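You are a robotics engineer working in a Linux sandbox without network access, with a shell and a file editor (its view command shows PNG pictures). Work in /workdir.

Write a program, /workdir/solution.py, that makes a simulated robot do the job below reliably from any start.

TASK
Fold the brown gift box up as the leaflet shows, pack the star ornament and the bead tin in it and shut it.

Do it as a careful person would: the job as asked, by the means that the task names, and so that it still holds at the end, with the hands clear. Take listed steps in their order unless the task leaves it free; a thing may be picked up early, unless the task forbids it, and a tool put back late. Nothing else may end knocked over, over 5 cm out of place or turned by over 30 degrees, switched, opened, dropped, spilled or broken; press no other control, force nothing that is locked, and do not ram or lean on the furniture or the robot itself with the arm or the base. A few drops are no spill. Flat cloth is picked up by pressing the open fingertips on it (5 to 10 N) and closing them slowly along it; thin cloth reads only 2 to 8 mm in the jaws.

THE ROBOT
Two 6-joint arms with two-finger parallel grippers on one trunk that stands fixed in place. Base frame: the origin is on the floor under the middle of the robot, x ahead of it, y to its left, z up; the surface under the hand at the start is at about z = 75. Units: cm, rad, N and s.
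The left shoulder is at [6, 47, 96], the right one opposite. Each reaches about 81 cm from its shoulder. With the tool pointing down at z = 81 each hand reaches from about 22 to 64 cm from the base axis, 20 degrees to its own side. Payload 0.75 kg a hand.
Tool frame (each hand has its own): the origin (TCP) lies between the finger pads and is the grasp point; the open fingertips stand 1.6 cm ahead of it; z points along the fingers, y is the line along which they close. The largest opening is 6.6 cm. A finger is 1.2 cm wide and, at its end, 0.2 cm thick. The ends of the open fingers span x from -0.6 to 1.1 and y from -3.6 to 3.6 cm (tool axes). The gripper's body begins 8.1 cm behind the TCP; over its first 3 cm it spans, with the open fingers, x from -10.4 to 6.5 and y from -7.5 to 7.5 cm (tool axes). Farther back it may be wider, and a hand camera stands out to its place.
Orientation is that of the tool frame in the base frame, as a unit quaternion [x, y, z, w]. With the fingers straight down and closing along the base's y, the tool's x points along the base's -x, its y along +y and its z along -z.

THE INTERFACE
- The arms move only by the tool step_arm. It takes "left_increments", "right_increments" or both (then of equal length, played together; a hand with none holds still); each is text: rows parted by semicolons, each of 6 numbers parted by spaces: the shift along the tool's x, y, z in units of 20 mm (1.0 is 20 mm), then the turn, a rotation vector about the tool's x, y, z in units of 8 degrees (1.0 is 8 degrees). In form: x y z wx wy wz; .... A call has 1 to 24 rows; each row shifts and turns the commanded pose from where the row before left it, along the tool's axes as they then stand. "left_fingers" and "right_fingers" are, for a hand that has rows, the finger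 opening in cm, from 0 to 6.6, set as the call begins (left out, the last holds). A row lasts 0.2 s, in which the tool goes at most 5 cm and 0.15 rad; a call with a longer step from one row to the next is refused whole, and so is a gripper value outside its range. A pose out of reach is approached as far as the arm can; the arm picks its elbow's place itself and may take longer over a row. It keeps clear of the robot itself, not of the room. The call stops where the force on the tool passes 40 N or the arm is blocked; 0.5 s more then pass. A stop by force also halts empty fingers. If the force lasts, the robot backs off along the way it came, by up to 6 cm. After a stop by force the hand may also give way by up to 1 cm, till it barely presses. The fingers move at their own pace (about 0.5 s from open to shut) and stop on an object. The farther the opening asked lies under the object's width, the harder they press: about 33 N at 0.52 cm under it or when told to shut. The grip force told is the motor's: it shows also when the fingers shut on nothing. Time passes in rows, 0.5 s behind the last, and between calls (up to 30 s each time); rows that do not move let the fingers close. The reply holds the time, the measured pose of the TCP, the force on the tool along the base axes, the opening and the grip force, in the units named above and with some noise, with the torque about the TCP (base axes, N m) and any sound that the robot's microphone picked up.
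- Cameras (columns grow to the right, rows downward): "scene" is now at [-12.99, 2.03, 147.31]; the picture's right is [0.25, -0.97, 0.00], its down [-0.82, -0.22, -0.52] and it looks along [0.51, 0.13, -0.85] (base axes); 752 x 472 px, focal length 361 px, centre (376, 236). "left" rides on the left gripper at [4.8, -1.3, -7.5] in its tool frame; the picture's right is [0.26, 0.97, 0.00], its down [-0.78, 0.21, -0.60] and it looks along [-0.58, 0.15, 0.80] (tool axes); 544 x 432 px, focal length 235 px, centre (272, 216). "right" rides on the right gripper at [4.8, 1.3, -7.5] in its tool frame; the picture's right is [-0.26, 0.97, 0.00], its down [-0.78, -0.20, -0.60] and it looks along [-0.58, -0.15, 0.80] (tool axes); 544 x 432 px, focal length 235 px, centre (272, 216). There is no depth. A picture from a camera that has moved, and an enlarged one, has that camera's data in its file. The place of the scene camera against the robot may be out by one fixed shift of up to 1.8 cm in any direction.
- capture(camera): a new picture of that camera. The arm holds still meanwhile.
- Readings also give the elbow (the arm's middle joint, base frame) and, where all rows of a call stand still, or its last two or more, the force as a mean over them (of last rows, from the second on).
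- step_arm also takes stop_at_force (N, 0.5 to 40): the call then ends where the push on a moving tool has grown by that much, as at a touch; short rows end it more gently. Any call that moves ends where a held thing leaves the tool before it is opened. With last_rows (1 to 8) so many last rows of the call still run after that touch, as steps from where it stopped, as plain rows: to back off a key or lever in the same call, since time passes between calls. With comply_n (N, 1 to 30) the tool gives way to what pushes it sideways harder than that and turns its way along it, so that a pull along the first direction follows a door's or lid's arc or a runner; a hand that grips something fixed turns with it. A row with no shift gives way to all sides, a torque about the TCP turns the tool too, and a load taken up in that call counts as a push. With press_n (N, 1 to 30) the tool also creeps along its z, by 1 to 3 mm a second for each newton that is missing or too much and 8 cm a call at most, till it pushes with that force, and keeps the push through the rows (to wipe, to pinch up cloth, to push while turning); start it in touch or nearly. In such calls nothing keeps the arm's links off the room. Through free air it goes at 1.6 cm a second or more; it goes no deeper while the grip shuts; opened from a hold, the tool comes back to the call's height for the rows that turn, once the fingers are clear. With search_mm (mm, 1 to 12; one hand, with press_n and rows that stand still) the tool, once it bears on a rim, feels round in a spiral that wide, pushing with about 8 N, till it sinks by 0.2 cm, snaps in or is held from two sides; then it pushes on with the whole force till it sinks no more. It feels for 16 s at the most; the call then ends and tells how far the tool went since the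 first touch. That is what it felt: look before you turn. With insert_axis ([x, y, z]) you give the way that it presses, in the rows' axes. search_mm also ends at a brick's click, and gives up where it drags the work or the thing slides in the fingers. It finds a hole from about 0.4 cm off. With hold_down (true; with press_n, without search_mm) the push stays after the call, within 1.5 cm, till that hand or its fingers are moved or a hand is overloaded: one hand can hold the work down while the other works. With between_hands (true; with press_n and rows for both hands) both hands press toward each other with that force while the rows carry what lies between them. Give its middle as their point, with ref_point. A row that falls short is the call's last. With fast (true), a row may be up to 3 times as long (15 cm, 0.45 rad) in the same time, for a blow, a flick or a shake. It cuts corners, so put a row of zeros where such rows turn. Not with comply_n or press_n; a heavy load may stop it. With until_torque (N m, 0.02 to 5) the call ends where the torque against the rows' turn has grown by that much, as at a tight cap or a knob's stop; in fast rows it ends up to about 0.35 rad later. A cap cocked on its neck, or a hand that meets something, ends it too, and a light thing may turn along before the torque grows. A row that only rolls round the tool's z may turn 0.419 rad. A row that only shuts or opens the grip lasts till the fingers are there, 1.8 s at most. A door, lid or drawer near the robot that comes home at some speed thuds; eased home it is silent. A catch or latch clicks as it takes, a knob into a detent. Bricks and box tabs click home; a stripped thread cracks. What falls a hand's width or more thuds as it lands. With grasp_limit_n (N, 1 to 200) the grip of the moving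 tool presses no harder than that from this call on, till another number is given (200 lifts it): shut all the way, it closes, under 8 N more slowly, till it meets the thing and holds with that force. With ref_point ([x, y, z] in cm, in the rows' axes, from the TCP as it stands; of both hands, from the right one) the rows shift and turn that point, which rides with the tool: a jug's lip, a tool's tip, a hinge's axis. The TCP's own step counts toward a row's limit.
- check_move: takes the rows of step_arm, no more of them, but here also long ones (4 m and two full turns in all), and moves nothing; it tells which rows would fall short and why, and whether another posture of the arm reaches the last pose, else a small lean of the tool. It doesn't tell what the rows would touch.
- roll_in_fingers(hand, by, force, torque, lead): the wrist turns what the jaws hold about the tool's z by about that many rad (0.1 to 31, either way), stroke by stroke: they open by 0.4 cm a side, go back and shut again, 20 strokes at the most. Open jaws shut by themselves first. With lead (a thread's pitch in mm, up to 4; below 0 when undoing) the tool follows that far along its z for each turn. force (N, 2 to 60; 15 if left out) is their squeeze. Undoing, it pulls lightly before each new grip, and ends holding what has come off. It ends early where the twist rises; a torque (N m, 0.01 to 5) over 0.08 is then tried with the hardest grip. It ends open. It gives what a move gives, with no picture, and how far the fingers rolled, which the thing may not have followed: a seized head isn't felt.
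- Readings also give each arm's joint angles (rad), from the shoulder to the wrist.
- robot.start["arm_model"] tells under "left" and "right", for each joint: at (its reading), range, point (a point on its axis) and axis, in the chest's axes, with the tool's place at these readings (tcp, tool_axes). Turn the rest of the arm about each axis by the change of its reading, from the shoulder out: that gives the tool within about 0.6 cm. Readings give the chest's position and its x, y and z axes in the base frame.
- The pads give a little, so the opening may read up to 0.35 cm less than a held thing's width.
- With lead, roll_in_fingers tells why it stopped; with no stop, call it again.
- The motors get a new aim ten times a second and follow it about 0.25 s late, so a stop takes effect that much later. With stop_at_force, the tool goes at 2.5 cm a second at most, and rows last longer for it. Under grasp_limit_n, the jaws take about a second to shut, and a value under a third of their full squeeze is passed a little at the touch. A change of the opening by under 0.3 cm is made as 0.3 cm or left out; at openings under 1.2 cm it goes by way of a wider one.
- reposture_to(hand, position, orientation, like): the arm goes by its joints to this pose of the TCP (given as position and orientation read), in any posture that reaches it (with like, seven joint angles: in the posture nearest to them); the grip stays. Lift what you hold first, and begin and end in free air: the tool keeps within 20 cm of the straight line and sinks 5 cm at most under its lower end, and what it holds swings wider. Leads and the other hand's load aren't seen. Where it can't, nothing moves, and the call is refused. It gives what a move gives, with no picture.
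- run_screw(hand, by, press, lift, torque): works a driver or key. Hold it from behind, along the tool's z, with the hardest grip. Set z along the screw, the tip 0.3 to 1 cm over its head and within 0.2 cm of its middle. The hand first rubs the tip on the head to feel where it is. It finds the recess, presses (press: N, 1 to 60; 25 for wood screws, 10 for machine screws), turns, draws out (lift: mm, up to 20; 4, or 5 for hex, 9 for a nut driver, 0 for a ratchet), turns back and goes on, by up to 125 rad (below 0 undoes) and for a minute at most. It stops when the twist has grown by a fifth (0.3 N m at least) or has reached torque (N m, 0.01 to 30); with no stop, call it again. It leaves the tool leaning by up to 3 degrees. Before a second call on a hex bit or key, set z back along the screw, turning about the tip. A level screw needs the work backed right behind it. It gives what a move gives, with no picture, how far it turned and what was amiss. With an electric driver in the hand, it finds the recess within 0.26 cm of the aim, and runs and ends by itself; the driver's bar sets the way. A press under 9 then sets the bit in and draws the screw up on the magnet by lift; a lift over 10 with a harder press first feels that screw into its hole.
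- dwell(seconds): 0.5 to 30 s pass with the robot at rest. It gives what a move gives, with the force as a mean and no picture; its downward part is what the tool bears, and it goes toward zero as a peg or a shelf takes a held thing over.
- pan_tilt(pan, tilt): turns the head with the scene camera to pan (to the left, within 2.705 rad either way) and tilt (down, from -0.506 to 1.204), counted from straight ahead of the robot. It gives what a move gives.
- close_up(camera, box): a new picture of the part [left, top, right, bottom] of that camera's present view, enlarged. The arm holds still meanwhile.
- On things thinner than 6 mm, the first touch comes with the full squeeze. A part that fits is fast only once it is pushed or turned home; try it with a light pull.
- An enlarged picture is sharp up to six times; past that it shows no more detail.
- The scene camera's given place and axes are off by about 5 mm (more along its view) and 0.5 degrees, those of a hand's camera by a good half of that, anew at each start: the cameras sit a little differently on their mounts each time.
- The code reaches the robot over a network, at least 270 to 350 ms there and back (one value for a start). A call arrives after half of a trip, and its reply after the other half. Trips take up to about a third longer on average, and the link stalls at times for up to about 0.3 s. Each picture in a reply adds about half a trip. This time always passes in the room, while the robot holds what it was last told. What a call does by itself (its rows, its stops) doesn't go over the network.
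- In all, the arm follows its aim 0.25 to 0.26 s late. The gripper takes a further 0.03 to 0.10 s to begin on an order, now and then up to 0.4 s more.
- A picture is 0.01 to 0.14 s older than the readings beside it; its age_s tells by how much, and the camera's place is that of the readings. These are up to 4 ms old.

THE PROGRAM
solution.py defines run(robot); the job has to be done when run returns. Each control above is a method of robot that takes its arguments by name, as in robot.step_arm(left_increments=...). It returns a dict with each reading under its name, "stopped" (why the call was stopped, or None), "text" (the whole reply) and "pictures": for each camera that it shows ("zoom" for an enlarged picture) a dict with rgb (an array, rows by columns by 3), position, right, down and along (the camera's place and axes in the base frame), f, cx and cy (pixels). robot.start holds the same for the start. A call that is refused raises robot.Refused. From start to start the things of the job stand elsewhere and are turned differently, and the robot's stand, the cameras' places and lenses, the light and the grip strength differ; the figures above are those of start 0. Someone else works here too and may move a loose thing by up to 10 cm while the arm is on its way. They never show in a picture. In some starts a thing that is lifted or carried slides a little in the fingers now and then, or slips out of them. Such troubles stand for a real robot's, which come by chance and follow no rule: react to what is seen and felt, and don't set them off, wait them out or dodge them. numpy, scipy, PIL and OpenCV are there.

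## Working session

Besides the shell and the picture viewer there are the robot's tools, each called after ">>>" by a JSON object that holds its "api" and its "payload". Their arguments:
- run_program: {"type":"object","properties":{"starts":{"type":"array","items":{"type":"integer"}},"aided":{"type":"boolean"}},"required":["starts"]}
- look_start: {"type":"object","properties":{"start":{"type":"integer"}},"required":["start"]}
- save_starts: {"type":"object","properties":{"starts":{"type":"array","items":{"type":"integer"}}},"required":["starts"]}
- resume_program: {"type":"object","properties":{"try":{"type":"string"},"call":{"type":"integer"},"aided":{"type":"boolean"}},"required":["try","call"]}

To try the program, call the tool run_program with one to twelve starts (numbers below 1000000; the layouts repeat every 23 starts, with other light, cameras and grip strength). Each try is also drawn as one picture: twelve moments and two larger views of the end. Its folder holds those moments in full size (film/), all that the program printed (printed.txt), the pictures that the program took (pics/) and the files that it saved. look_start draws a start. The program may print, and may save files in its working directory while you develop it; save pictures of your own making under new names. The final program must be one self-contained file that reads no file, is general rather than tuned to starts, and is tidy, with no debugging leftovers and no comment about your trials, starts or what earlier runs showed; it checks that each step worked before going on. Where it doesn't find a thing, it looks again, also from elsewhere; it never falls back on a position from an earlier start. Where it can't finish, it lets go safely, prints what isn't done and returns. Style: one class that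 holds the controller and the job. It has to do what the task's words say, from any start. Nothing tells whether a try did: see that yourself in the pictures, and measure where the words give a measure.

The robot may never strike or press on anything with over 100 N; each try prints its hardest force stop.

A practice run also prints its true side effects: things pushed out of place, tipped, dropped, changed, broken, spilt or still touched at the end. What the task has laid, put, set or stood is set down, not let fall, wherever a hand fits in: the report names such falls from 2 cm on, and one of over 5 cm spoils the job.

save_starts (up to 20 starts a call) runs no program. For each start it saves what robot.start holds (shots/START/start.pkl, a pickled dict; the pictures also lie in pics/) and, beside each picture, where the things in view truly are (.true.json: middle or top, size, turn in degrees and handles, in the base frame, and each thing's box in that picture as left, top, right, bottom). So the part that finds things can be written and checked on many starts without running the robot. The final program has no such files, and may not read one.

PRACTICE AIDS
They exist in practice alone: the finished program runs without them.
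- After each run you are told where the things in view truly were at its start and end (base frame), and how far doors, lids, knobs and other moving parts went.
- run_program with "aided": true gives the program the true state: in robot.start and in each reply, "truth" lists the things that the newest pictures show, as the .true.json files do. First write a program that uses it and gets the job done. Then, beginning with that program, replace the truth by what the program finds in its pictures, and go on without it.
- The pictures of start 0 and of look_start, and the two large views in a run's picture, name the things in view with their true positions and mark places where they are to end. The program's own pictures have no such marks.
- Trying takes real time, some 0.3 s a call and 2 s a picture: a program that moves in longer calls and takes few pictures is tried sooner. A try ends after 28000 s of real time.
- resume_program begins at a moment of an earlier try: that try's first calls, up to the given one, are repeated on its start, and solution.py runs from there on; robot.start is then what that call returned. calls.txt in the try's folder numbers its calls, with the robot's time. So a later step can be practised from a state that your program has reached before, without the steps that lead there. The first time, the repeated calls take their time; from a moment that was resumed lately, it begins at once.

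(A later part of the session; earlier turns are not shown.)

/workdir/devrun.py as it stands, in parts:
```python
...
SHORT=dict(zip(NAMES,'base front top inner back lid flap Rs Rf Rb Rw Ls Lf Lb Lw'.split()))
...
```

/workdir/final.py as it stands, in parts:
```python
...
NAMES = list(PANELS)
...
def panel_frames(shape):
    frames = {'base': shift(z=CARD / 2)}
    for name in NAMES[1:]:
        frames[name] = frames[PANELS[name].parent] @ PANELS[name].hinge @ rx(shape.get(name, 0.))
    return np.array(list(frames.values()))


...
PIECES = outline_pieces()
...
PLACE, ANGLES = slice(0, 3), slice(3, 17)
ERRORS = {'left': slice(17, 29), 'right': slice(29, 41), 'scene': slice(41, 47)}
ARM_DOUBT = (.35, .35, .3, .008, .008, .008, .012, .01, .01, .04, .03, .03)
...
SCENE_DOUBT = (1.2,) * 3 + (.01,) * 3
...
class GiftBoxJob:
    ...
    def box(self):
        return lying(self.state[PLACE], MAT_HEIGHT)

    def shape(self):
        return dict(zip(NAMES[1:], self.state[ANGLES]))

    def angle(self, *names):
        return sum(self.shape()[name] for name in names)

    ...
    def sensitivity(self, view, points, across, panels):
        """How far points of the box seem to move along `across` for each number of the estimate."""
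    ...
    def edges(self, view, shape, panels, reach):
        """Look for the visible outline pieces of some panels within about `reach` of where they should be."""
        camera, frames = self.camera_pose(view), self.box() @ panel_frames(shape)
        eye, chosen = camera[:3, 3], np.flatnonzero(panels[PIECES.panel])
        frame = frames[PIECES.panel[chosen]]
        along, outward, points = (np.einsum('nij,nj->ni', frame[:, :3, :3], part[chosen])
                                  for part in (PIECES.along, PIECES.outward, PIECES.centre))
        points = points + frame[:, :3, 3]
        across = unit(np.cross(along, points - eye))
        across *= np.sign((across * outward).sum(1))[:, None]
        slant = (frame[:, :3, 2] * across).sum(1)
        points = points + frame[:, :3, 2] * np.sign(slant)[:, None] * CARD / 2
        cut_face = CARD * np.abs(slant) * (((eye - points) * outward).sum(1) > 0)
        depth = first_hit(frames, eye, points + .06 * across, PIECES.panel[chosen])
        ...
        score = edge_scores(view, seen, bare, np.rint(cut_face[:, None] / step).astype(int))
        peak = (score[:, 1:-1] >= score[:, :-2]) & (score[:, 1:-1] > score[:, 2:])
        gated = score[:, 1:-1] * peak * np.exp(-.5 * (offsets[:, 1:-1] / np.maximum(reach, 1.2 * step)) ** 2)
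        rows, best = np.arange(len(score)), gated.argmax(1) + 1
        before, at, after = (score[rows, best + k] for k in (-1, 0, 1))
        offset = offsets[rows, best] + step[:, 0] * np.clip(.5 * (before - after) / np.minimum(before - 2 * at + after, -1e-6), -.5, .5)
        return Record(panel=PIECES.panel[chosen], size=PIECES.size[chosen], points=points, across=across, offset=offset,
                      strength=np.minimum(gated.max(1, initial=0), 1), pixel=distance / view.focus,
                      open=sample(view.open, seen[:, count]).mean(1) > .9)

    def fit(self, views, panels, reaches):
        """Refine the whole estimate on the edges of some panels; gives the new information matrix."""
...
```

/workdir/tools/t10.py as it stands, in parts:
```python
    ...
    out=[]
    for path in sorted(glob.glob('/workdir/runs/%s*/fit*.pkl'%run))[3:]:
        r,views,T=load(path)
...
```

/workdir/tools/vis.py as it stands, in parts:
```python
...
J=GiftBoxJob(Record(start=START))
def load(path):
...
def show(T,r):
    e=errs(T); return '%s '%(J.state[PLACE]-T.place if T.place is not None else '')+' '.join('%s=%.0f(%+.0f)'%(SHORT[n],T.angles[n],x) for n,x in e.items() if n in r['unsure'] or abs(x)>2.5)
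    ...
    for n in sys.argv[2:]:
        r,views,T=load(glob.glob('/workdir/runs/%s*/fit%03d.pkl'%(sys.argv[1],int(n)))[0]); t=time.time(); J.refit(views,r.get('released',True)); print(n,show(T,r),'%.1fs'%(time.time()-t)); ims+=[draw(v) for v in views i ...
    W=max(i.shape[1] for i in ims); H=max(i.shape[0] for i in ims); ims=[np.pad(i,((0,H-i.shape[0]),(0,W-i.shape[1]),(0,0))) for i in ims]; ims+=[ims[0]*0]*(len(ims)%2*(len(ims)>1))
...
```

```bash
cd /workdir; for s in 2 1; do echo == $s; grep -v GOAL runs/071_start$s/log.txt | grep -v -E "fit [0-9]+ (ls|rs|l|r|s) " | grep -v -E "F \[ ?-?[0-9] +-?[0-9] +-?[0-4]\]$" | cut -c1-125; done
```

```text
== 2
[12 31s] BEGIN pinch right side [ 44.5 -12.6   9.2] cost 0.4 ['right -3 0 0']
[19 73s]   move r op 6.03 r-7.8 tip [-10.22  -2.95   0.4 ] miss [-0.  0. -0.] F [ 6  2 16]
[20 76s]   move r op 6.07 r3.7 tip [-10.49  -3.15   0.19] miss [-0.3 -0.1 -0.3] F [-2  0 16]
[21 77s]   move r op 5.99 r0.7 tip [-10.46  -3.11   0.06] miss [-0.3 -0.1  0.1] F [-3 -1 24]
[22 80s]   move r op 4.22 r0.1 tip [-9.78 -3.09  0.  ] miss [ 0.1 -0.1  0. ] F [ 0  1 20]
[26 88s] fit 5 sr 0s true [ 45.  -12.9  10. ] perr [-0.3  0.3 -0.3]  | Rs=0(-1)
[26 88s] BEGIN pinch right side [ 44.7 -12.6   9.7] cost 0.4 ['right -3 0 0']
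[32 99s]   move r op 5.96 r-7.4 tip [-10.44  -3.03   0.19] miss [-0.3 -0.  -0.2] F [ 2  1 20]
[33 102s]   move r op 6.22 r3.1 tip [-10.24  -3.11   0.21] miss [-0.  -0.1 -0. ] F [-2 -1 20]
[34 103s]   move r op 6.18 r-1.3 tip [-10.25  -3.06  -0.01] miss [-0.  -0.1  0. ] F [-2 -2 24]
[35 110s]   move r op 5.55 r-1.7 tip [-9.95 -3.05 -0.03] miss [-0.1 -0.   0. ] F [-3 -1 23]
[36 115s]   move r op 4.11 r39.8 tip [-8.81 -3.28  1.3 ] miss [ 0.4 -0.3 -0.7] F [-1 -2 20]
[41 127s] fit 7 sr 0s true [ 45.2 -12.7  10. ] perr [-0.4  0.3 -0.3]  | Rs=1(-1)
[41 127s] BEGIN pinch right side [ 44.8 -12.4   9.7] cost 0.4 ['right -3 0 0']
[47 138s]   move r op 6.22 r-7.9 tip [-10.33  -2.94   0.26] miss [-0.1  0.1 -0.2] F [ 5  4 17]
[48 141s]   move r op 6.25 r2.7 tip [-10.26  -3.03   0.22] miss [-0.1 -0.  -0.1] F [-2  0 22]
[49 142s]   move r op 6.25 r-1.1 tip [-10.25  -2.97   0.02] miss [-0.  0.  0.] F [-1  0 23]
[50 150s]   move r op 5.55 r-1.2 tip [-9.96 -2.96  0.01] miss [-0.1  0.  -0. ] F [-3  0 22]
[51 154s]   move r op 4.14 r40.0 tip [-8.82 -3.2   1.34] miss [ 0.4 -0.2 -0.7] F [-1 -2 22]
[56 166s] fit 9 sr 0s true [ 45.3 -12.6  10. ] perr [-0.4  0.3 -0.2]  | Rs=10(-2)
[56 166s] BEGIN pinch right side [ 44.9 -12.3   9.8] cost 0.4 ['right -3 0 0']
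[61 177s]   move r op 5.96 r-7.6 tip [-10.45  -2.93   0.24] miss [-0.3  0.1 -0.2] F [ 1  0 16]
[62 179s]   move r op 5.96 r2.9 tip [-10.3   -2.99   0.24] miss [-0.1  0.  -0. ] F [-2  0 15]
[63 181s]   move r op 5.92 r0.9 tip [-10.29  -2.95   0.12] miss [-0.1  0.   0. ] F [-3 -1 17]
[64 188s]   move r op 5.22 r0.7 tip [-10.01  -2.92   0.12] miss [-0.2  0.1  0. ] F [-3  0 16]
[65 192s]   move r op 4.77 r43.4 tip [-9.46 -3.1   1.66] miss [-0.3 -0.1 -0.4] F [-9 -6 19]
[70 204s] fit 11 sr 0s true [ 46.  -12.2  10. ] perr [-0.4  0.2 -0.6]  | Rs=27(-2)
[70 204s] BEGIN pinch right side [ 45.6 -12.    9.4] cost 0.9 ['right -3 0 0']
[78 218s]   move r op 4.37 r0.4 tip [-10.16  -2.89   0.13] miss [-0.4  0.1 -0.2] F [-2 -1  6]
[79 219s] TEXT stopped in row 4 (right hand): the held thing left the tool; the commanded pose is now the measured one
[82 228s] haul right [ 45.6 -12.    9.4] -> [ 46.  -13.  -37.5]
[83 232s]   move r op 0.18 r43.2 tip [-5.74 -3.17  1.58] miss [-0.2 -0.2 -0.2] F [ 0 -4 23]
[86 245s]   move r op 0.18 r-8.4 tip [-6.43 -5.3   2.77] miss [-0.2  0.1 -0. ] F [-2  4  9]
[86 245s] haul right [ 46.  -13.  -37.5] -> [ 46.  -16.  -37.5]
[90 252s] fit 13 sr 0s true [ 46.5 -16.2 -37. ] perr [-0.6  0.4  0.1]  | Rs=80(-1) Rw=0(+3)
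[90 252s] BEGIN pinch left side [ 45.9 -15.8 -36.9] cost 0.1 ['right 0 0 180']
[96 264s]   move r op 6.03 r-8.0 tip [10.16 -0.13  0.18] miss [-0.  -0.1 -0.3] F [ 1 -1 20]
[97 267s]   move r op 6.03 r2.8 tip [10.11  0.04  0.14] miss [-0.1  0.  -0.1] F [ 3  3 20]
[98 268s]   move r op 6.07 r-1.8 tip [10.13  0.03 -0.09] miss [-0.1  0.  -0. ] F [ 2  3 20]
[99 275s]   move r op 5.66 r-1.7 tip [ 9.93  0.05 -0.08] miss [ 0.1  0.1 -0. ] F [ 4  4 20]
[100 280s]   move r op 4.37 r39.7 tip [8.62 0.1  1.51] miss [-0.6  0.1 -0.4] F [ 0  4 21]
[105 293s] fit 15 sr 0s true [ 46.4 -16.2 -37. ] perr [-0.7  0.5 -0.1]  | Rw=0(+4) Ls=6(-2)
[105 293s] BEGIN pinch left side [ 45.7 -15.7 -37.1] cost 0.1 ['right 0 0 180']
[112 306s]   move r op 6.07 r-8.0 tip [10.19  0.01  0.27] miss [ 0.   0.  -0.2] F [ 2  4 18]
[113 309s]   move r op 6.03 r2.7 tip [10.02 -0.04  0.25] miss [-0.2 -0.  -0.1] F [ 3  3 20]
[114 310s]   move r op 6.07 r-0.6 tip [10.04 -0.05  0.07] miss [-0.2 -0.  -0. ] F [ 0  0 20]
[115 317s]   move r op 5.59 r-0.5 tip [ 9.8  -0.05  0.08] miss [-0.  -0.1 -0. ] F [ 3  2 18]
[116 322s]   move r op 4.77 r41.4 tip [9.34 0.   1.82] miss [ 0.2  0.  -0.3] F [ 3  2 22]
[121 335s] fit 17 sr 0s true [ 46.1 -16.2 -37. ] perr [-0.7  0.5  0.1]  | Rw=0(+4) Ls=24(-2)
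[121 335s] BEGIN pinch left side [ 45.4 -15.7 -36.9] cost 0.1 ['right 0 0 180']
[129 350s]   move r op 5.66 r-7.8 tip [9.97 0.04 0.34] miss [-0.   0.  -0.1] F [ 0  3 14]
[130 352s]   move r op 5.66 r2.7 tip [9.87 0.07 0.35] miss [-0.2  0.1 -0. ] F [ 0  2 15]
[131 354s]   move r op 5.66 r0.9 tip [9.87 0.05 0.26] miss [-0.2  0.  -0. ] F [ 1  2 12]
[132 361s]   move r op 4.74 r0.7 tip [9.72 0.   0.26] miss [ 0.1  0.  -0. ] F [ 2  2 15]
[133 366s]   move r op 4.22 r42.7 tip [ 9.01 -0.05  1.8 ] miss [-0.  -0.1 -0.3] F [-1  2 18]
[138 378s] fit 19 sr 0s true [ 45.8 -16.1 -37. ] perr [-0.7  0.5  0.3]  | Rw=0(+4) Ls=36(-0)
[138 378s] BEGIN pinch left side [ 45.1 -15.6 -36.7] cost 0.1 ['right 0 0 180']
[147 393s]   move r op 5.11 r0.4 tip [9.92 0.12 0.29] miss [ 0.1  0.1 -0. ] F [1 2 5]
[148 395s]   move r op 3.48 r0.2 tip [9.38 0.12 0.27] miss [-0.1  0.1 -0. ] F [1 1 6]
[151 402s] haul right [ 45.1 -15.6 -36.7] -> [ 46.  -16.  -37.5]
[152 406s]   move r op 0.18 r41.6 tip [ 6.73 -0.29  0.38] miss [ 0.6 -0.3 -1. ] F [ 3  2 12]
[155 418s] haul right [ 46.  -16.  -37.5] -> [ 46.  -16.  -37.5]
[159 426s] fit 21 sr 0s true [ 47.  -16.5 -37. ] perr [-0.6  0.5  0. ]  | Rw=1(+3) Ls=73(+1)
[159 426s] END real 294
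== 1
[12 30s] BEGIN pinch right side [ 50.5 -16.7   2.9] cost 0.8 ['right -6 0 0']
[19 71s]   move r op 6.03 r-7.6 tip [-10.4   -5.8    0.19] miss [-0.2  0.2 -0.2] F [ 3  1 17]
[20 74s]   move r op 6.10 r3.0 tip [-10.34  -5.83   0.21] miss [-0.1  0.2 -0. ] F [-1  0 18]
[21 75s]   move r op 6.07 r-1.4 tip [-10.3   -5.78  -0.03] miss [-0.1  0.2  0. ] F [-1  0 24]
[22 82s]   move r op 5.33 r-1.8 tip [-10.04  -5.79  -0.05] miss [-0.2  0.2 -0. ] F [-4 -1 22]
[23 87s]   move r op 4.92 r40.5 tip [-9.44 -5.84  1.68] miss [-0.2  0.2 -0.3] F [-5 -3 26]
[28 99s] fit 5 sr 0s true [ 51.1 -16.4   4. ] perr [-0.4  0.  -0.1]  | Rs=20(-2)
[28 99s] BEGIN pinch right side [ 50.7 -16.4   3.9] cost 0.9 ['right -6 0 0']
[33 109s]   move r op 5.92 r-7.8 tip [-10.28  -5.9    0.25] miss [-0.2  0.1 -0.2] F [ 2  1 12]
[34 111s]   move r op 5.99 r3.1 tip [-10.27  -5.9    0.23] miss [-0.2  0.1 -0.1] F [ 0  1 14]
[35 113s]   move r op 5.96 r1.0 tip [-10.21  -5.89   0.13] miss [-0.1  0.1  0. ] F [-1  0 17]
[36 120s]   move r op 4.96 r1.1 tip [-10.01  -5.86   0.13] miss [-0.3  0.1  0. ] F [-3  0 16]
[37 124s]   move r op 4.44 r43.8 tip [-9.39 -5.89  1.67] miss [-0.3  0.1 -0.4] F [-8 -4 21]
[42 136s] fit 7 sr 0s true [ 51.4 -16.2   4. ] perr [-0.4  0.  -0.3]  | Rs=34(+0)
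[42 136s] BEGIN pinch right side [ 51.  -16.2   3.7] cost 1.6 ['right -6 0 0']
[53 158s] haul right [ 51.  -16.1   3.7] -> [ 42. -16.  -0.]
[54 162s]   move r op 0.18 r43.1 tip [-6.21 -6.09  0.51] miss [-0.2 -0.1 -1. ] F [-3 -2 10]
[57 174s] haul right [ 42. -16.  -0.] -> [ 42. -16.  -0.]
[61 181s] fit 9 sr 0s true [ 42.3 -15.9   0. ] perr [-0.4 -0.1 -0. ]  | Rs=76(-1)
[61 181s] BEGIN pinch left side [ 41.9 -16.   -0. ] cost 0.6 ['right 3 0 180']
[68 194s]   move r op 6.10 r-8.3 tip [ 9.99 -2.93  0.31] miss [-0.2  0.1 -0.1] F [-4 -1 20]
[69 197s]   move r op 6.10 r2.8 tip [10.   -2.89  0.27] miss [-0.2  0.1 -0.1] F [ 6  4 20]
[70 198s]   move r op 6.10 r-1.6 tip [10.   -2.93  0.01] miss [-0.2  0.1 -0. ] F [ 1  0 20]
[71 205s]   move r op 5.85 r-1.2 tip [ 9.85 -2.93  0.05] miss [ 0.   0.1 -0. ] F [ 4  2 18]
[72 210s]   move r op 4.22 r39.6 tip [ 8.36 -2.98  1.54] miss [-0.9  0.  -0.5] F [-3 -1 18]
[77 222s] fit 11 sr 0s true [ 42. -16.  -1.] perr [-0.4  0.   0.6]  | Ls=12(-2)
[77 222s] BEGIN pinch left side [ 41.6 -16.   -0.4] cost 0.5 ['right 3 0 180']
[85 236s]   move r op 5.92 r-8.0 tip [10.02 -2.89  0.36] miss [-0.1  0.1 -0.1] F [-4 -1 16]
[86 238s]   move r op 5.92 r2.8 tip [ 9.94 -2.86  0.34] miss [-0.2  0.1 -0.1] F [ 3  1 15]
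[87 240s]   move r op 5.88 r1.1 tip [ 9.92 -2.87  0.25] miss [-0.2  0.1 -0. ] F [ 0  1 14]
[88 247s]   move r op 5.66 r1.3 tip [ 9.83 -2.87  0.27] miss [0.  0.1 0. ] F [ 6  2 14]
[89 252s]   move r op 4.70 r42.2 tip [ 8.79 -3.16  1.93] miss [-0.3 -0.2 -0.3] F [ 3  0 12]
[94 264s] fit 13 sr 0s true [ 41.1 -16.2  -1. ] perr [-0.4  0.  -0.2]  | Ls=26(-2)
[94 264s] BEGIN pinch left side [ 40.7 -16.2  -1.2] cost 0.5 ['right 0 0 180']
[104 280s]   move r op 4.29 r0.2 tip [ 9.93 -0.03  0.28] miss [ 0.1 -0.  -0. ] F [ 2 -1  6]
[107 288s] haul right [ 40.7 -16.2  -1.1] -> [ 42.  -16.    7.5]
[108 292s]   move r op 0.18 r42.8 tip [5.34 0.21 2.  ] miss [-0.   0.2  0. ] F [ 0  2 17]
[111 304s] haul right [ 42.  -16.    7.5] -> [ 42.  -16.    7.5]
[116 314s] fit 15 sr 0s true [ 42.5 -16.    7. ] perr [-0.3  0.1  0.2]  | Ls=79(+1) Lb=-1(+3)
[116 314s] END real 231
```

```bash
cd /workdir; for s in 3 8; do echo == $s; grep -v GOAL runs/071_start$s/log.txt | grep -v -E "fit [0-9]+ (ls|rs|l|r|s) " | grep -v -E "F \[ ?-?[0-9] +-?[0-9] +-?[0-4]\]$" | grep -v -E " r-[78]\.| r[23]\.[0-9] " | cut -c1-125; done
```

```text
== 3
[12 29s] BEGIN pinch right side [ 41.5 -22.   32.5] cost 0.7 ['right 0 15 0']
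[20 72s]   move r op 6.05 r-1.2 tip [-10.33   0.02   0.11] miss [-0.1  0.  -0. ] F [-1  1 20]
[21 80s]   move r op 5.42 r-1.4 tip [-10.11   0.02   0.11] miss [-0.3  0.  -0. ] F [-5  1 22]
[22 84s]   move r op 4.29 r40.0 tip [-8.92 -0.06  1.57] miss [ 0.2 -0.1 -0.5] F [-1  0 18]
[24 89s] TEXT stopped in row 2 (right hand): the force on the tool passed its limit at 40 N (the readings are from after the
[24 89s] TROUBLE fold the right side up stopped in row 2 (right hand): the force on the tool passed its limit at 40 N (the re
[28 97s] fit 5 sr 0s true [ 41.7 -22.1  33. ] perr [-0.3  0.3  0.3]  | Rs=0(-3)
[28 97s] BEGIN pinch right side [ 41.4 -21.8  33.3] cost 0.8 ['right 0 -15 180']
[36 111s]   move r op 6.17 r-1.6 tip [-10.14   0.05   0.15] miss [ 0.1  0.  -0. ] F [-1 -1 23]
[37 118s]   move r op 5.46 r-1.6 tip [-9.97  0.06  0.17] miss [-0.1  0.1 -0. ] F [-4  1 24]
[38 124s]   move r op 5.06 r40.4 tip [-9.14  0.16  1.95] miss [-0.   0.2 -0.2] F [-7  1 25]
[43 135s] fit 7 sr 0s true [ 41.8 -22.1  33. ] perr [-0.3  0.2  0.2]  | Rs=22(-2) Rw=0(+3)
[43 135s] BEGIN pinch right side [ 41.5 -21.9  33.2] cost 0.8 ['right 0 -15 180']
[55 163s]   move r op 4.43 r44.3 tip [-9.11 -0.01  1.97] miss [-0.2 -0.  -0.2] F [-8  1 20]
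[60 174s] fit 9 sr 0s true [ 41.8 -22.1  33. ] perr [-0.3  0.2  0.1]  | Rs=35(-1) Rw=0(+3)
[60 174s] BEGIN pinch right side [ 41.5 -21.9  33.1] cost 1.2 ['right 0 0 0']
[72 197s] haul right [ 41.5 -21.9  33.1] -> [ 39.  -20.5  37.5]
[73 200s]   move r op 0.19 r43.2 tip [-5.99 -0.12  0.73] miss [-0.1 -0.1 -0.8] F [-4 -1  8]
[76 213s] haul right [ 39.  -20.5  37.5] -> [ 39.  -20.5  37.5]
[80 220s] fit 11 sr 0s true [ 39.3 -20.7  37. ] perr [-0.3  0.3  0.4]  | Rs=77(+3) Rw=0(+4)
[80 220s] BEGIN pinch left side [ 39.  -20.4  37.4] cost 1.2 ['right 0 22.5 0']
[89 237s]   move r op 6.13 r-1.4 tip [10.19 -0.18  0.25] miss [-0.  -0.2 -0. ] F [-2  0 22]
[90 244s]   move r op 5.64 r-1.5 tip [ 9.95 -0.16  0.27] miss [ 0.1 -0.2  0. ] F [ 6 -1 21]
[91 249s]   move r op 4.33 r40.0 tip [ 8.58 -0.29  1.77] miss [-0.5 -0.3 -0.5] F [-3 -1 16]
[96 261s] fit 13 sr 0s true [ 39.3 -20.6  37. ] perr [-0.4  0.2  0.6]  | Rs=77(+4) Rw=0(+4) Ls=1(-2)
[96 261s] BEGIN pinch left side [ 38.9 -20.4  37.6] cost 1.2 ['right 0 22.5 0']
[104 277s]   move r op 6.26 r-1.8 tip [10.1  -0.23  0.21] miss [-0.1 -0.2 -0. ] F [ 0 -1 21]
[105 284s]   move r op 5.87 r-1.3 tip [ 9.89 -0.2   0.25] miss [ 0.  -0.2 -0. ] F [ 2 -1 18]
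[106 289s]   move r op 4.09 r39.8 tip [ 8.42 -0.31  1.66] miss [-0.7 -0.3 -0.6] F [-2 -2 14]
[111 302s] fit 15 sr 0s true [ 39.3 -20.6  38. ] perr [-0.4  0.3 -0.2]  | Rs=77(+3) Rw=0(+4) Ls=2(-2)
[111 302s] BEGIN pinch left side [ 38.9 -20.3  37.8] cost 1.2 ['right 0 22.5 0']
[121 320s]   move r op 6.25 r-1.6 tip [10.11 -0.19  0.23] miss [-0.1 -0.2 -0.1] F [-1 -1 20]
[122 328s]   move r op 5.81 r-1.2 tip [ 9.89 -0.11  0.27] miss [ 0.1 -0.1 -0. ] F [ 3  0 18]
[123 332s]   move r op 4.13 r40.1 tip [ 8.54 -0.19  1.72] miss [-0.5 -0.2 -0.5] F [-3 -2 16]
[128 345s] fit 17 sr 0s true [ 39.3 -20.4  38. ] perr [-0.4  0.3 -0.1]  | Rs=77(+4) Rw=0(+4) Ls=7(-2)
[128 345s] BEGIN pinch left side [ 38.9 -20.1  37.9] cost 1.2 ['right 0 22.5 0']
[136 361s]   move r op 5.95 r-1.0 tip [10.12 -0.23  0.26] miss [-0.1 -0.2 -0. ] F [ 1 -1 19]
[137 368s]   move r op 5.61 r-0.5 tip [ 9.94 -0.2   0.29] miss [ 0.1 -0.2  0. ] F [ 6 -1 19]
[138 373s]   move r op 4.67 r41.1 tip [ 8.88 -0.26  2.01] miss [-0.2 -0.3 -0.2] F [ 6 -1 11]
[143 386s] fit 19 sr 0s true [ 38.7 -20.9  39. ] perr [-0.4  0.2  0.4]  | Rs=77(+4) Rw=0(+5) Ls=24(-2)
[143 386s] BEGIN pinch left side [ 38.3 -20.7  39.4] cost 1.1 ['right 0 -22.5 180']
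[150 402s]   move r op 5.70 r0.6 tip [10.13  0.12  0.28] miss [ 0.1  0.1 -0. ] F [ 0  0 16]
[151 406s]   move r op 4.42 r1.4 tip [10.04  0.12  0.33] miss [0.4 0.1 0. ] F [ 3  0 14]
[152 411s]   move r op 4.09 r42.9 tip [9.04 0.03 1.91] miss [ 0.1  0.  -0.2] F [ 1  0 14]
[158 424s] fit 21 sr 0s true [ 38.6 -21.   39. ] perr [-0.5  0.2  0.4]  | Rs=77(+4) Rw=0(+5) Ls=37(+2)
[159 424s] BEGIN pinch left side [ 38.1 -20.8  39.4] cost 2.1 ['right 0 22.5 0']
[168 442s]   move r op 3.55 r0.1 tip [ 9.58 -0.11  0.43] miss [ 0.2 -0.1 -0.1] F [ 3 -1  6]
[171 449s] haul right [ 38.1 -20.8  39.4] -> [ 43.  -20.5  37.5]
[172 453s]   move r op 0.20 r42.3 tip [5.6  0.51 0.43] miss [-0.5  0.5 -1. ] F [ 4 -1 12]
[175 465s] haul right [ 43.  -20.5  37.5] -> [ 43.  -20.5  37.5]
[180 475s] fit 23 sr 0s true [ 43.5 -20.6  36. ] perr [-0.4  0.2  0.7]  | Rs=76(+4) Rw=1(+4) Ls=74(+2)
[180 475s] END real 297
== 8
[12 32s] BEGIN pinch right side [48.4 -3.2 -1.3] cost 1.8 ['right -6 -15 180']
[22 80s]   move r op 6.07 r-0.8 tip [-10.4   -5.99   0.2 ] miss [-0.2  0.  -0. ] F [ 1  0 22]
[23 87s]   move r op 5.25 r-0.7 tip [-10.08  -6.01   0.2 ] miss [-0.2 -0.  -0. ] F [ 0  0 22]
[24 92s]   move r op 4.09 r40.9 tip [-8.89 -6.05  1.65] miss [ 0.2 -0.  -0.5] F [ 1  1 21]
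[30 106s] fit 5 sr 0s true [48.6 -3.2 -1. ] perr [-0.5 -0.1  0. ]  | Rs=16(-2)
[30 106s] BEGIN pinch right side [48.1 -3.3 -1. ] cost 1.7 ['right -6 -15 180']
[39 124s]   move r op 5.94 r1.8 tip [-10.19  -6.24   0.41] miss [-0.1 -0.2 -0. ] F [-1 -1 17]
[41 136s]   move r op 4.69 r44.1 tip [-9.17 -6.16  2.06] miss [-0.2 -0.2 -0.3] F [-8 -7 20]
[46 149s] fit 7 sr 0s true [49.2 -2.9 -2. ] perr [-0.6 -0.2  0.1]  | Rs=31(-1)
[46 149s] BEGIN pinch right side [48.6 -3.1 -1.9] cost 3.2 ['right -6 -15 0']
[56 166s]   move r op 4.12 r0.2 tip [-9.74 -6.1   0.4 ] miss [-0.1 -0.1 -0. ] F [-2 -3  7]
[59 175s] haul right [48.7 -3.1 -1.8] -> [ 45.5  -3.5 -37.5]
[60 178s]   move r op 0.20 r43.2 tip [-5.68 -5.92  1.95] miss [-0.1  0.1  0.1] F [ 0 -3 20]
[63 191s] haul right [ 45.5  -3.5 -37.5] -> [ 43.5  -5.  -30. ]
[67 198s] fit 9 sr 0s true [ 44.3  -4.7 -30. ] perr [-0.6 -0.1 -0.1]  | Rs=79(-1)
[67 198s] BEGIN pinch left side [ 43.7  -4.8 -30.1] cost 0.6 ['right 6 0 180']
[74 213s]   move r op 6.04 r-2.1 tip [10.19 -5.81  0.03] miss [-0.   0.2 -0. ] F [ 1  1 17]
[75 220s]   move r op 5.54 r-2.3 tip [ 9.97 -5.8   0.02] miss [ 0.1  0.2 -0. ] F [ 4  6 19]
[76 226s]   move r op 5.02 r40.0 tip [ 9.25 -5.92  1.88] miss [ 0.   0.1 -0.2] F [ 2  3 22]
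[81 238s] fit 11 sr 0s true [ 44.1  -4.5 -31. ] perr [-0.6 -0.2  0.5]  | Rw=0(+3) Ls=22(-2)
[81 238s] BEGIN pinch left side [ 43.5  -4.7 -30.5] cost 0.6 ['right 6 0 180']
[89 255s]   move r op 5.94 r0.6 tip [ 9.86 -6.05  0.22] miss [-0.2 -0.1 -0. ] F [ 1  0 14]
[90 262s]   move r op 5.25 r0.7 tip [ 9.58 -6.06  0.23] miss [-0.1 -0.1  0. ] F [ 2  2 15]
[91 267s]   move r op 4.39 r42.8 tip [ 9.05 -6.19  1.76] miss [ 0.  -0.2 -0.4] F [ 1  2 16]
[96 280s] fit 13 sr 0s true [ 43.8  -4.5 -31. ] perr [-0.6 -0.1  0.1]  | Rw=0(+4) Ls=35(-1)
[96 280s] BEGIN pinch left side [ 43.2  -4.6 -30.9] cost 1.1 ['right 6 0 180']
[105 294s]   move r op 5.28 r0.2 tip [ 9.9  -6.01  0.31] miss [-0. -0.  0.] F [1 1 5]
[106 296s]   move r op 3.89 r0.1 tip [ 9.66 -5.97  0.31] miss [0.1 0.  0. ] F [1 2 5]
[109 304s] haul right [ 43.2  -4.6 -30.9] -> [ 43.5  -5.  -30. ]
[110 307s]   move r op 0.20 r42.9 tip [ 5.91 -5.93  1.57] miss [ 0.1  0.1 -0. ] F [ 0  3 17]
[113 320s] haul right [ 43.5  -5.  -30. ] -> [ 43.5  -5.  -30. ]
[117 328s] fit 15 sr 0s true [ 44.   -4.9 -30. ] perr [-0.6 -0.2  0.2]  | Ls=79(+1)
[117 328s] END real 244
```

```bash
cd /workdir; cat > tools/t11.py <<'EOF'
"""edge bias with true angles: t11.py runs..."""
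from vis import *
for run in sys.argv[1:]:
    rows={'s':[], 'h':[]}
    for path in sorted(glob.glob('/workdir/runs/%s*/fit*.pkl'%run))[3::2]:
        r,views,T=load(path)
        if T.place is None: continue
        for v in views:
            J.state=r['after'].copy(); J.state[ANGLES]=[{**r['known'],**T.angles}.get(n,J.angle(n)) for n in NAMES[1:]]
            d=np.r_[[.01]*17,ARM_DOUBT,ARM_DOUBT,SCENE_DOUBT]; J.spread=np.diag(d**2); J.state[PLACE]=T.place
            J.spread[2,2]=.1
            J.fit([v],np.ones(len(NAMES),bool),(.8,.5,.35,.25,.2,.2))
            f=J.edges(v,J.shape(),np.ones(len(NAMES),bool),.25); k=(f.strength>.4)&f.bare
            A=J.sensitivity(v,f.points,f.across,f.panel)[k][:,ERRORS[v.camera]][:,:6]
            X=np.c_[np.ones(k.sum()),f.cut[k]]; y=f.offset[k]
            if k.sum()<30: continue
            P=np.eye(k.sum())-A@np.linalg.pinv(A[:,[0,1,3,4,5]]@np.eye(6)[[0,1,3,4,5]])
            rows['s' if v.camera=='scene' else 'h'].append(np.c_[P@X,P@y,f.pixel[k]])
    for c,R in rows.items():
        R=np.vstack(R); b=np.linalg.lstsq(R[:,:2],R[:,2],rcond=None)[0]; print(run,c,len(R),'const %.3f cut %.2f'%tuple(b),'rms %.3f -> %.3f'%(R[:,2].std(),(R[:,2]-R[:,:2]@b).std()),'pixel %.3f'%np.median(R[:,3]))
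EOF
cp final.py /tmp/final_keep.py; sed -i 's/                      open=sample(view.open, seen\[:, count\])/                      bare=bare, cut=cut_face, open=sample(view.open, seen[:, count])/' final.py; cd tools; python t11.py 071_start1 071_start2 071_start3 071_start8 070_start5 070_start8; cd ..; cp /tmp/final_keep.py final.py
```

```text
071_start1 s 566 const 0.003 cut -0.13 rms 0.047 -> 0.046 pixel 0.079
071_start1 h 182 const 0.008 cut -0.29 rms 0.030 -> 0.030 pixel 0.088
071_start2 s 849 const 0.008 cut 0.02 rms 0.044 -> 0.044 pixel 0.081
071_start2 h 170 const 0.023 cut 0.15 rms 0.036 -> 0.034 pixel 0.090
071_start3 s 879 const -0.013 cut -0.22 rms 0.050 -> 0.048 pixel 0.093
071_start3 h 121 const -0.039 cut 0.14 rms 0.030 -> 0.026 pixel 0.065
071_start8 s 509 const -0.002 cut 0.08 rms 0.040 -> 0.040 pixel 0.083
071_start8 h 205 const 0.009 cut -0.02 rms 0.024 -> 0.024 pixel 0.077
070_start5 s 2396 const -0.002 cut -0.19 rms 0.047 -> 0.044 pixel 0.079
070_start5 h 468 const 0.025 cut -0.21 rms 0.056 -> 0.054 pixel 0.091
070_start8 s 2372 const 0.010 cut -0.20 rms 0.048 -> 0.045 pixel 0.084
070_start8 h 566 const 0.004 cut -0.17 rms 0.052 -> 0.050 pixel 0.089
```

```bash
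cd /workdir; cat > tools/t12.py <<'EOF'
from vis import *
np.set_printoptions(precision=2,suppress=True,linewidth=200)
run=sys.argv[1]
for n in sys.argv[2:]:
    r,views,T=load(glob.glob('/workdir/runs/%s*/fit%03d.pkl'%(run,int(n)))[0]); J.state=r['after'].copy()
    sc=lambda: np.r_[J.state[41:44],np.degrees(J.state[44:47])]
    print(n,'est ',sc(),show(T,r),'sd',np.sqrt(np.diag(r['spread']))[41:44])
    v=[v for v in views if v.camera=='scene']
    if not v: continue
    f=J.edges(v[0],J.shape(),np.ones(len(NAMES),bool),.25); k=f.strength>.4; print('   rms %.3f'%f.offset[k].std(),{SHORT[NAMES[p]]:round(float(f.offset[k&(f.panel==p)].mean()),2) for p in set(f.panel[k])})
    J.spread=np.diag(np.r_[1,1,1,[5]*14,ARM_DOUBT,ARM_DOUBT,SCENE_DOUBT]**2); J.fit(v,np.ones(len(NAMES),bool),(.5,.35,.25,.2,.15,.15)); print('   free',sc(),show(T,r))
    J.state[PLACE]=T.place; J.state[ANGLES]=[{**r['known'],**T.angles}.get(n,J.angle(n)) for n in NAMES[1:]]
    J.spread=np.diag(np.r_[.03,.03,.3,[.1]*14,ARM_DOUBT,ARM_DOUBT,SCENE_DOUBT]**2); J.fit(v,np.ones(len(NAMES),bool),(.8,.5,.35,.25,.2,.15,.15)); print('   true',sc(),show(T,r))
EOF
cd tools; python t12.py 071_start3 1 4 11 19; python t12.py 071_start8 1 11;  python t12.py 070_start5 1 21 41
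```

```text
1 est  [ 0.07 -0.03 -0.84 -0.39 -0.29  0.21] [-0.63 -0.51  0.21]  sd [1.2 1.2 1.2]
   rms 0.051 {'front': 0.12, 'top': 0.04, 'inner': 0.0, 'back': -0.04, 'lid': 0.06, 'flap': -0.02, 'Rs': 0.01, 'Rf': 0.05, 'Rb': -0.01, 'Rw': -0.05, 'Ls': -0.01, 'Lf': 0.0, 'Lb': -0.03, 'Lw': -0.03}
   free [ 0.11 -0.03 -0.75 -0.47 -0.28  0.18] [-0.66 -0.51  0.17] 
   true [ 0.85  0.46 -0.78 -0.46 -0.28  0.34] [-0.   -0.    0.08] 
4 est  [ 0.48  0.54 -0.77 -0.46 -0.43  0.06] [-0.22  0.31  0.36]  sd [0.87 0.87 0.46]
   rms 0.052 {'front': 0.11, 'top': 0.04, 'inner': -0.0, 'back': -0.08, 'lid': 0.06, 'flap': -0.01, 'Rs': 0.03, 'Rf': 0.04, 'Rb': 0.02, 'Rw': -0.05, 'Ls': 0.0, 'Lf': 0.0, 'Lb': -0.03, 'Lw': -0.02}
   free [ 0.49  0.54 -0.69 -0.51 -0.43  0.05] [-0.23  0.31  0.34] 
   true [ 0.88  0.3  -0.58 -0.56 -0.38  0.36] [-0.    0.    0.07] 
11 est  [ 0.75  0.53 -0.46 -0.76 -0.36 -0.02] [-0.33  0.27  0.45] Rs=77(+3) Rw=0(+4) sd [0.49 0.55 0.27]
   rms 0.047 {'front': 0.09, 'top': 0.02, 'inner': -0.01, 'back': -0.06, 'lid': 0.04, 'flap': -0.01, 'Rs': 0.01, 'Rf': 0.03, 'Rb': -0.0, 'Rw': -0.03, 'Ls': 0.01, 'Lf': 0.02, 'Lb': -0.01, 'Lw': -0.01}
   free [ 0.82  0.58 -0.39 -0.85 -0.3  -0.07] [-0.39  0.23  0.49] Rs=77(+4) Rw=0(+4)
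   true [ 1.2   0.43 -0.33 -0.78 -0.26  0.37] [-0.   0.   0.1] Rs=77(+0)
19 est  [ 0.82  0.54 -0.31 -0.92 -0.34 -0.18] [-0.44  0.25  0.4 ] Rs=77(+4) Rw=0(+5) Ls=24(-2) sd [0.47 0.49 0.22]
   rms 0.046 {'front': 0.09, 'top': 0.01, 'inner': 0.01, 'back': -0.04, 'lid': 0.08, 'flap': -0.01, 'Rs': 0.01, 'Rf': 0.03, 'Rb': -0.01, 'Rw': -0.05, 'Ls': -0.01, 'Lf': 0.03, 'Lb': 0.01, 'Lw': -0.02}
   free [ 0.86  0.61 -0.26 -0.96 -0.26 -0.26] [-0.46  0.2   0.39] inner=-0(-3) Rs=77(+4) Rw=0(+6) Ls=24(-2)
   true [ 0.96  0.12 -0.24 -0.75 -0.46  0.19] [-0.    0.    0.04] Ls=24(+0)
1 est  [ 0.05 -0.02 -1.38  0.08 -0.18  0.13] [-0.03 -1.77 -0.19]  sd [1.2 1.2 1.2]
   rms 0.049 {'front': 0.11, 'top': -0.01, 'inner': 0.01, 'back': 0.21, 'lid': 0.0, 'flap': -0.03, 'Rs': -0.01, 'Rf': 0.04, 'Rb': -0.01, 'Rw': -0.02, 'Ls': -0.01, 'Lf': -0.0, 'Lb': 0.04, 'Lw': -0.01}
   free [ 0.05 -0.08 -1.54  0.08 -0.24  0.17] [-0.03 -1.73 -0.24] 
   true [ 0.02  0.74 -1.72  0.08 -0.8   0.22] [ 0.   -0.   -0.02] 
11 est  [-0.27  0.96 -1.2  -0.19 -0.58  0.02] [-0.61 -0.15  0.47] Rw=0(+3) Ls=22(-2) sd [0.47 0.54 0.17]
   rms 0.044 {'front': 0.06, 'top': -0.01, 'inner': -0.0, 'back': -0.02, 'lid': 0.0, 'flap': -0.01, 'Rs': -0.01, 'Rf': 0.03, 'Rb': 0.03, 'Rw': -0.02, 'Ls': -0.01, 'Lf': 0.05, 'Lb': -0.0, 'Lw': 0.01}
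   free [-0.22  1.08 -1.11 -0.25 -0.45 -0.05] [-0.65 -0.24  0.59] Rw=0(+3) Ls=22(-2)
   true [ 0.54  1.81 -0.93 -0.31 -0.14  0.19] [-0.   -0.    0.15] Ls=22(-0)
1 est  [-0.04 -0.01 -0.48  0.54 -0.17  0.12] [ 1.19 -1.28 -0.31]  sd [1.2 1.2 1.2]
   rms 0.051 {'front': 0.11, 'top': -0.01, 'inner': 0.01, 'back': 0.03, 'lid': -0.01, 'flap': -0.02, 'Rs': -0.01, 'Rf': 0.03, 'Rb': -0.03, 'Rw': -0.02, 'Ls': -0.01, 'Lf': -0.01, 'Lb': 0.05, 'Lw': -0.01}
   free [-0.04 -0.1  -0.61  0.54 -0.25  0.18] [ 1.19 -1.22 -0.39] 
   true [-1.25  0.83 -0.67  0.58 -0.43 -0.09] [ 0.   -0.   -0.03] 
21 est  [-1.27  0.65 -0.44  0.44 -0.75 -0.01] [-0.09  0.29  0.79] Rw=1(+3) Lb=85(+1) sd [0.32 0.39 0.11]
   rms 0.049 {'front': 0.05, 'top': -0.0, 'inner': -0.0, 'back': 0.01, 'lid': -0.02, 'flap': -0.03, 'Rs': -0.02, 'Rf': 0.01, 'Rb': -0.07, 'Rw': -0.02, 'Ls': 0.01, 'Lf': -0.0, 'Lb': 0.06, 'Lw': -0.0}
   free [-1.3   0.59 -0.39  0.44 -0.81  0.04] [-0.06  0.33  0.76] Rw=1(+3) Lb=85(+1)
   true [-1.14  0.54 -0.28  0.34 -0.58  0.49] [-0.    0.    0.13] Lb=85(+0)
41 est  [-1.22  0.58 -0.38  0.42 -0.78 -0.03] [-0.04  0.21  0.5 ] front=90(-1) inner=86(+0) Rs=91(-0) Rf=90(-3) Rw=1(+5) Ls=91(+1) Lb=85(+4) sd [0.3  0.33 0.08]
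   rms 0.049 {'base': 0.02, 'front': -0.04, 'top': 0.04, 'inner': 0.0, 'back': -0.01, 'lid': 0.03, 'flap': -0.01, 'Rs': -0.01, 'Rb': -0.04, 'Rw': 0.03, 'Ls': 0.0, 'Lb': -0.0, 'Lw': 0.01}
   free [-1.2   0.58 -0.54  0.45 -0.74 -0.08] [-0.05  0.21  0.45] front=90(+0) inner=86(-1) Rs=91(-1) Rf=90(-3) Rw=1(+5) Ls=91(+2) Lb=85(+4)
   true [-1.41  0.52 -0.5   0.58 -0.66  0.24] [0.   0.   0.08] front=90(-0) inner=86(-0) Rs=91(-0) Ls=91(+0)
```

```bash
cd /workdir; cat > tools/t13.py <<'EOF'
"""per-edge residuals with true angles"""
from vis import *
from collections import defaultdict
acc=defaultdict(list)
for run in sys.argv[1:]:
    for path in sorted(glob.glob('/workdir/runs/%s*/fit*.pkl'%run))[:30]:
        r,views,T=load(path)
        if T.place is None: continue
        for v in views:
            J.state=r['after'].copy(); J.state[ANGLES]=[{**r['known'],**T.angles}.get(n,0) for n in NAMES[1:]]
            J.spread=np.diag(np.r_[.5,.5,1,[.3]*14,ARM_DOUBT,ARM_DOUBT,SCENE_DOUBT]**2)
            J.fit([v],np.ones(len(NAMES),bool),(.5,.35,.25,.2,.2))
            f=J.edges(v,J.shape(),np.ones(len(NAMES),bool),.3); fr=(J.box()@panel_frames(J.shape()))[f.panel]
            out=np.einsum('nij,nj->ni',fr[:,:3,:3],PIECES.outward[f.chosen]); c=(out*f.across).sum(1)
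            for k in np.flatnonzero((f.strength>.4)&f.bare&(c>.55)):
                i=f.chosen[k]; acc[(SHORT[NAMES[f.panel[k]]],tuple(np.round(PIECES.outward[i,:2],1)),round(float(PIECES.outward[i]@PIECES.centre[i]),1))].append((f.offset[k]/c[k],v.camera=='scene'))
for key in sorted(acc):
    a=np.array(acc[key])
    if len(a)>15: print(key[0],np.array(key[1]),key[2],len(a),'scene %.2f'%np.median(a[a[:,1]>0,0]) if (a[:,1]>0).any() else '','hand %.2f (%d)'%(np.median(a[a[:,1]==0,0]),(a[:,1]==0).sum()) if (a[:,1]==0).any() else '')
EOF
sed -i 's/                      open=sample(view.open, seen\[:, count\])/                      bare=bare, chosen=chosen, open=sample(view.open, seen[:, count])/' final.py; cd tools; python t13.py 071_start1 071_start2 071_start3 071_start8 070_start5 070_start8; cd ..; cp /tmp/final_keep.py final.py
```

```text
Lb [-1.  0.] 4.9 367 scene 0.02 hand 0.03 (106)
Lb [-0.9  0.5] 6.1 100 scene 0.03 hand 0.02 (23)
Lb [0. 1.] 5.7 190 scene 0.08 hand 0.04 (39)
Lb [1. 0.] -0.3 272 scene -0.10 hand 0.01 (84)
Lf [-1.  0.] -0.3 49 scene 0.15 hand 0.01 (39)
Lf [0. 1.] 6.0 284 scene -0.00 hand 0.01 (60)
Lf [0.9 0.5] 6.3 159 scene 0.01 hand -0.02 (47)
Lf [1. 0.] 4.9 458 scene 0.01 hand -0.00 (124)
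Ls [0. 1.] 5.1 1557 scene -0.02 hand -0.01 (513)
Lw [-1.   0.2] -0.5 111 scene -0.02 hand -0.07 (18)
Lw [-0.8  0.7] 0.1 111 scene -0.01 hand -0.01 (23)
Lw [-0.6  0.8] 0.7 118 scene -0.01 hand 0.01 (27)
Lw [-0.5  0.9] 1.4 117 scene -0.07 hand -0.04 (27)
Lw [0. 1.] 4.4 608 scene -0.08 hand -0.03 (125)
Lw [0.9 0.4] 13.5 340 scene 0.03 hand 0.02 (31)
Rb [-1.  0.] -0.3 198 scene -0.04 hand -0.03 (128)
Rb [0. 1.] 5.7 99 scene 0.01 hand -0.00 (26)
Rb [0.9 0.5] 6.1 48 scene 0.03 hand 0.01 (15)
Rb [1. 0.] 4.9 159 scene 0.05 hand 0.03 (78)
Rf [-1.  0.] 4.9 194 scene 0.03 hand 0.01 (102)
Rf [-0.9  0.5] 6.3 69 scene 0.03 hand -0.00 (36)
Rf [0. 1.] 6.0 134 scene 0.01 hand -0.02 (20)
Rf [1. 0.] -0.3 150 scene 0.08 hand 0.12 (62)
Rs [0. 1.] 5.1 745 scene 0.01 hand -0.01 (446)
Rw [-0.9  0.4] 13.5 251 scene -0.03 hand 0.01 (11)
Rw [0. 1.] 4.4 470 scene -0.09 hand -0.02 (57)
Rw [0.5 0.9] 1.4 96 scene -0.06 hand -0.03 (14)
Rw [0.6 0.8] 0.7 125 scene -0.02 hand 0.02 (18)
Rw [0.8 0.7] 0.1 124 scene -0.01 hand 0.02 (16)
Rw [1.  0.2] -0.5 103 scene -0.02 hand -0.02 (15)
back [-1.  0.] 7.7 335 scene 0.03 hand -0.00 (78)
back [1. 0.] 7.7 282 scene -0.02 hand -0.02 (100)
base [-1.  0.] 7.7 196 scene 0.00 hand 0.14 (38)
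flap [-1.   0.3] 6.5 358 scene -0.04 hand 0.01 (47)
flap [0. 1.] 4.2 661 scene 0.01 hand 0.00 (7)
flap [1.  0.3] 6.5 245 scene -0.05 hand 0.02 (9)
front [-1.  0.] 7.8 266 scene -0.03 hand 0.04 (52)
front [1. 0.] 7.8 287 scene 0.16 hand 0.12 (38)
inner [-1.   0.1] 7.3 451 scene -0.01 hand 0.02 (144)
inner [0. 1.] 4.9 655 scene 0.02 hand 0.01 (116)
inner [0. 1.] 5.2 535 scene 0.01 hand 0.00 (102)
inner [1.  0.1] 7.3 494 scene 0.00 hand 0.01 (154)
lid [-1.  0.] 7.2 94 scene 0.02 hand 0.09 (17)
lid [1. 0.] 7.2 25 scene 0.01 
top [-1.  0.] 7.3 85 scene 0.02 hand 0.04 (24)
top [1. 0.] 7.3 136 scene -0.00 hand -0.02 (23)
```

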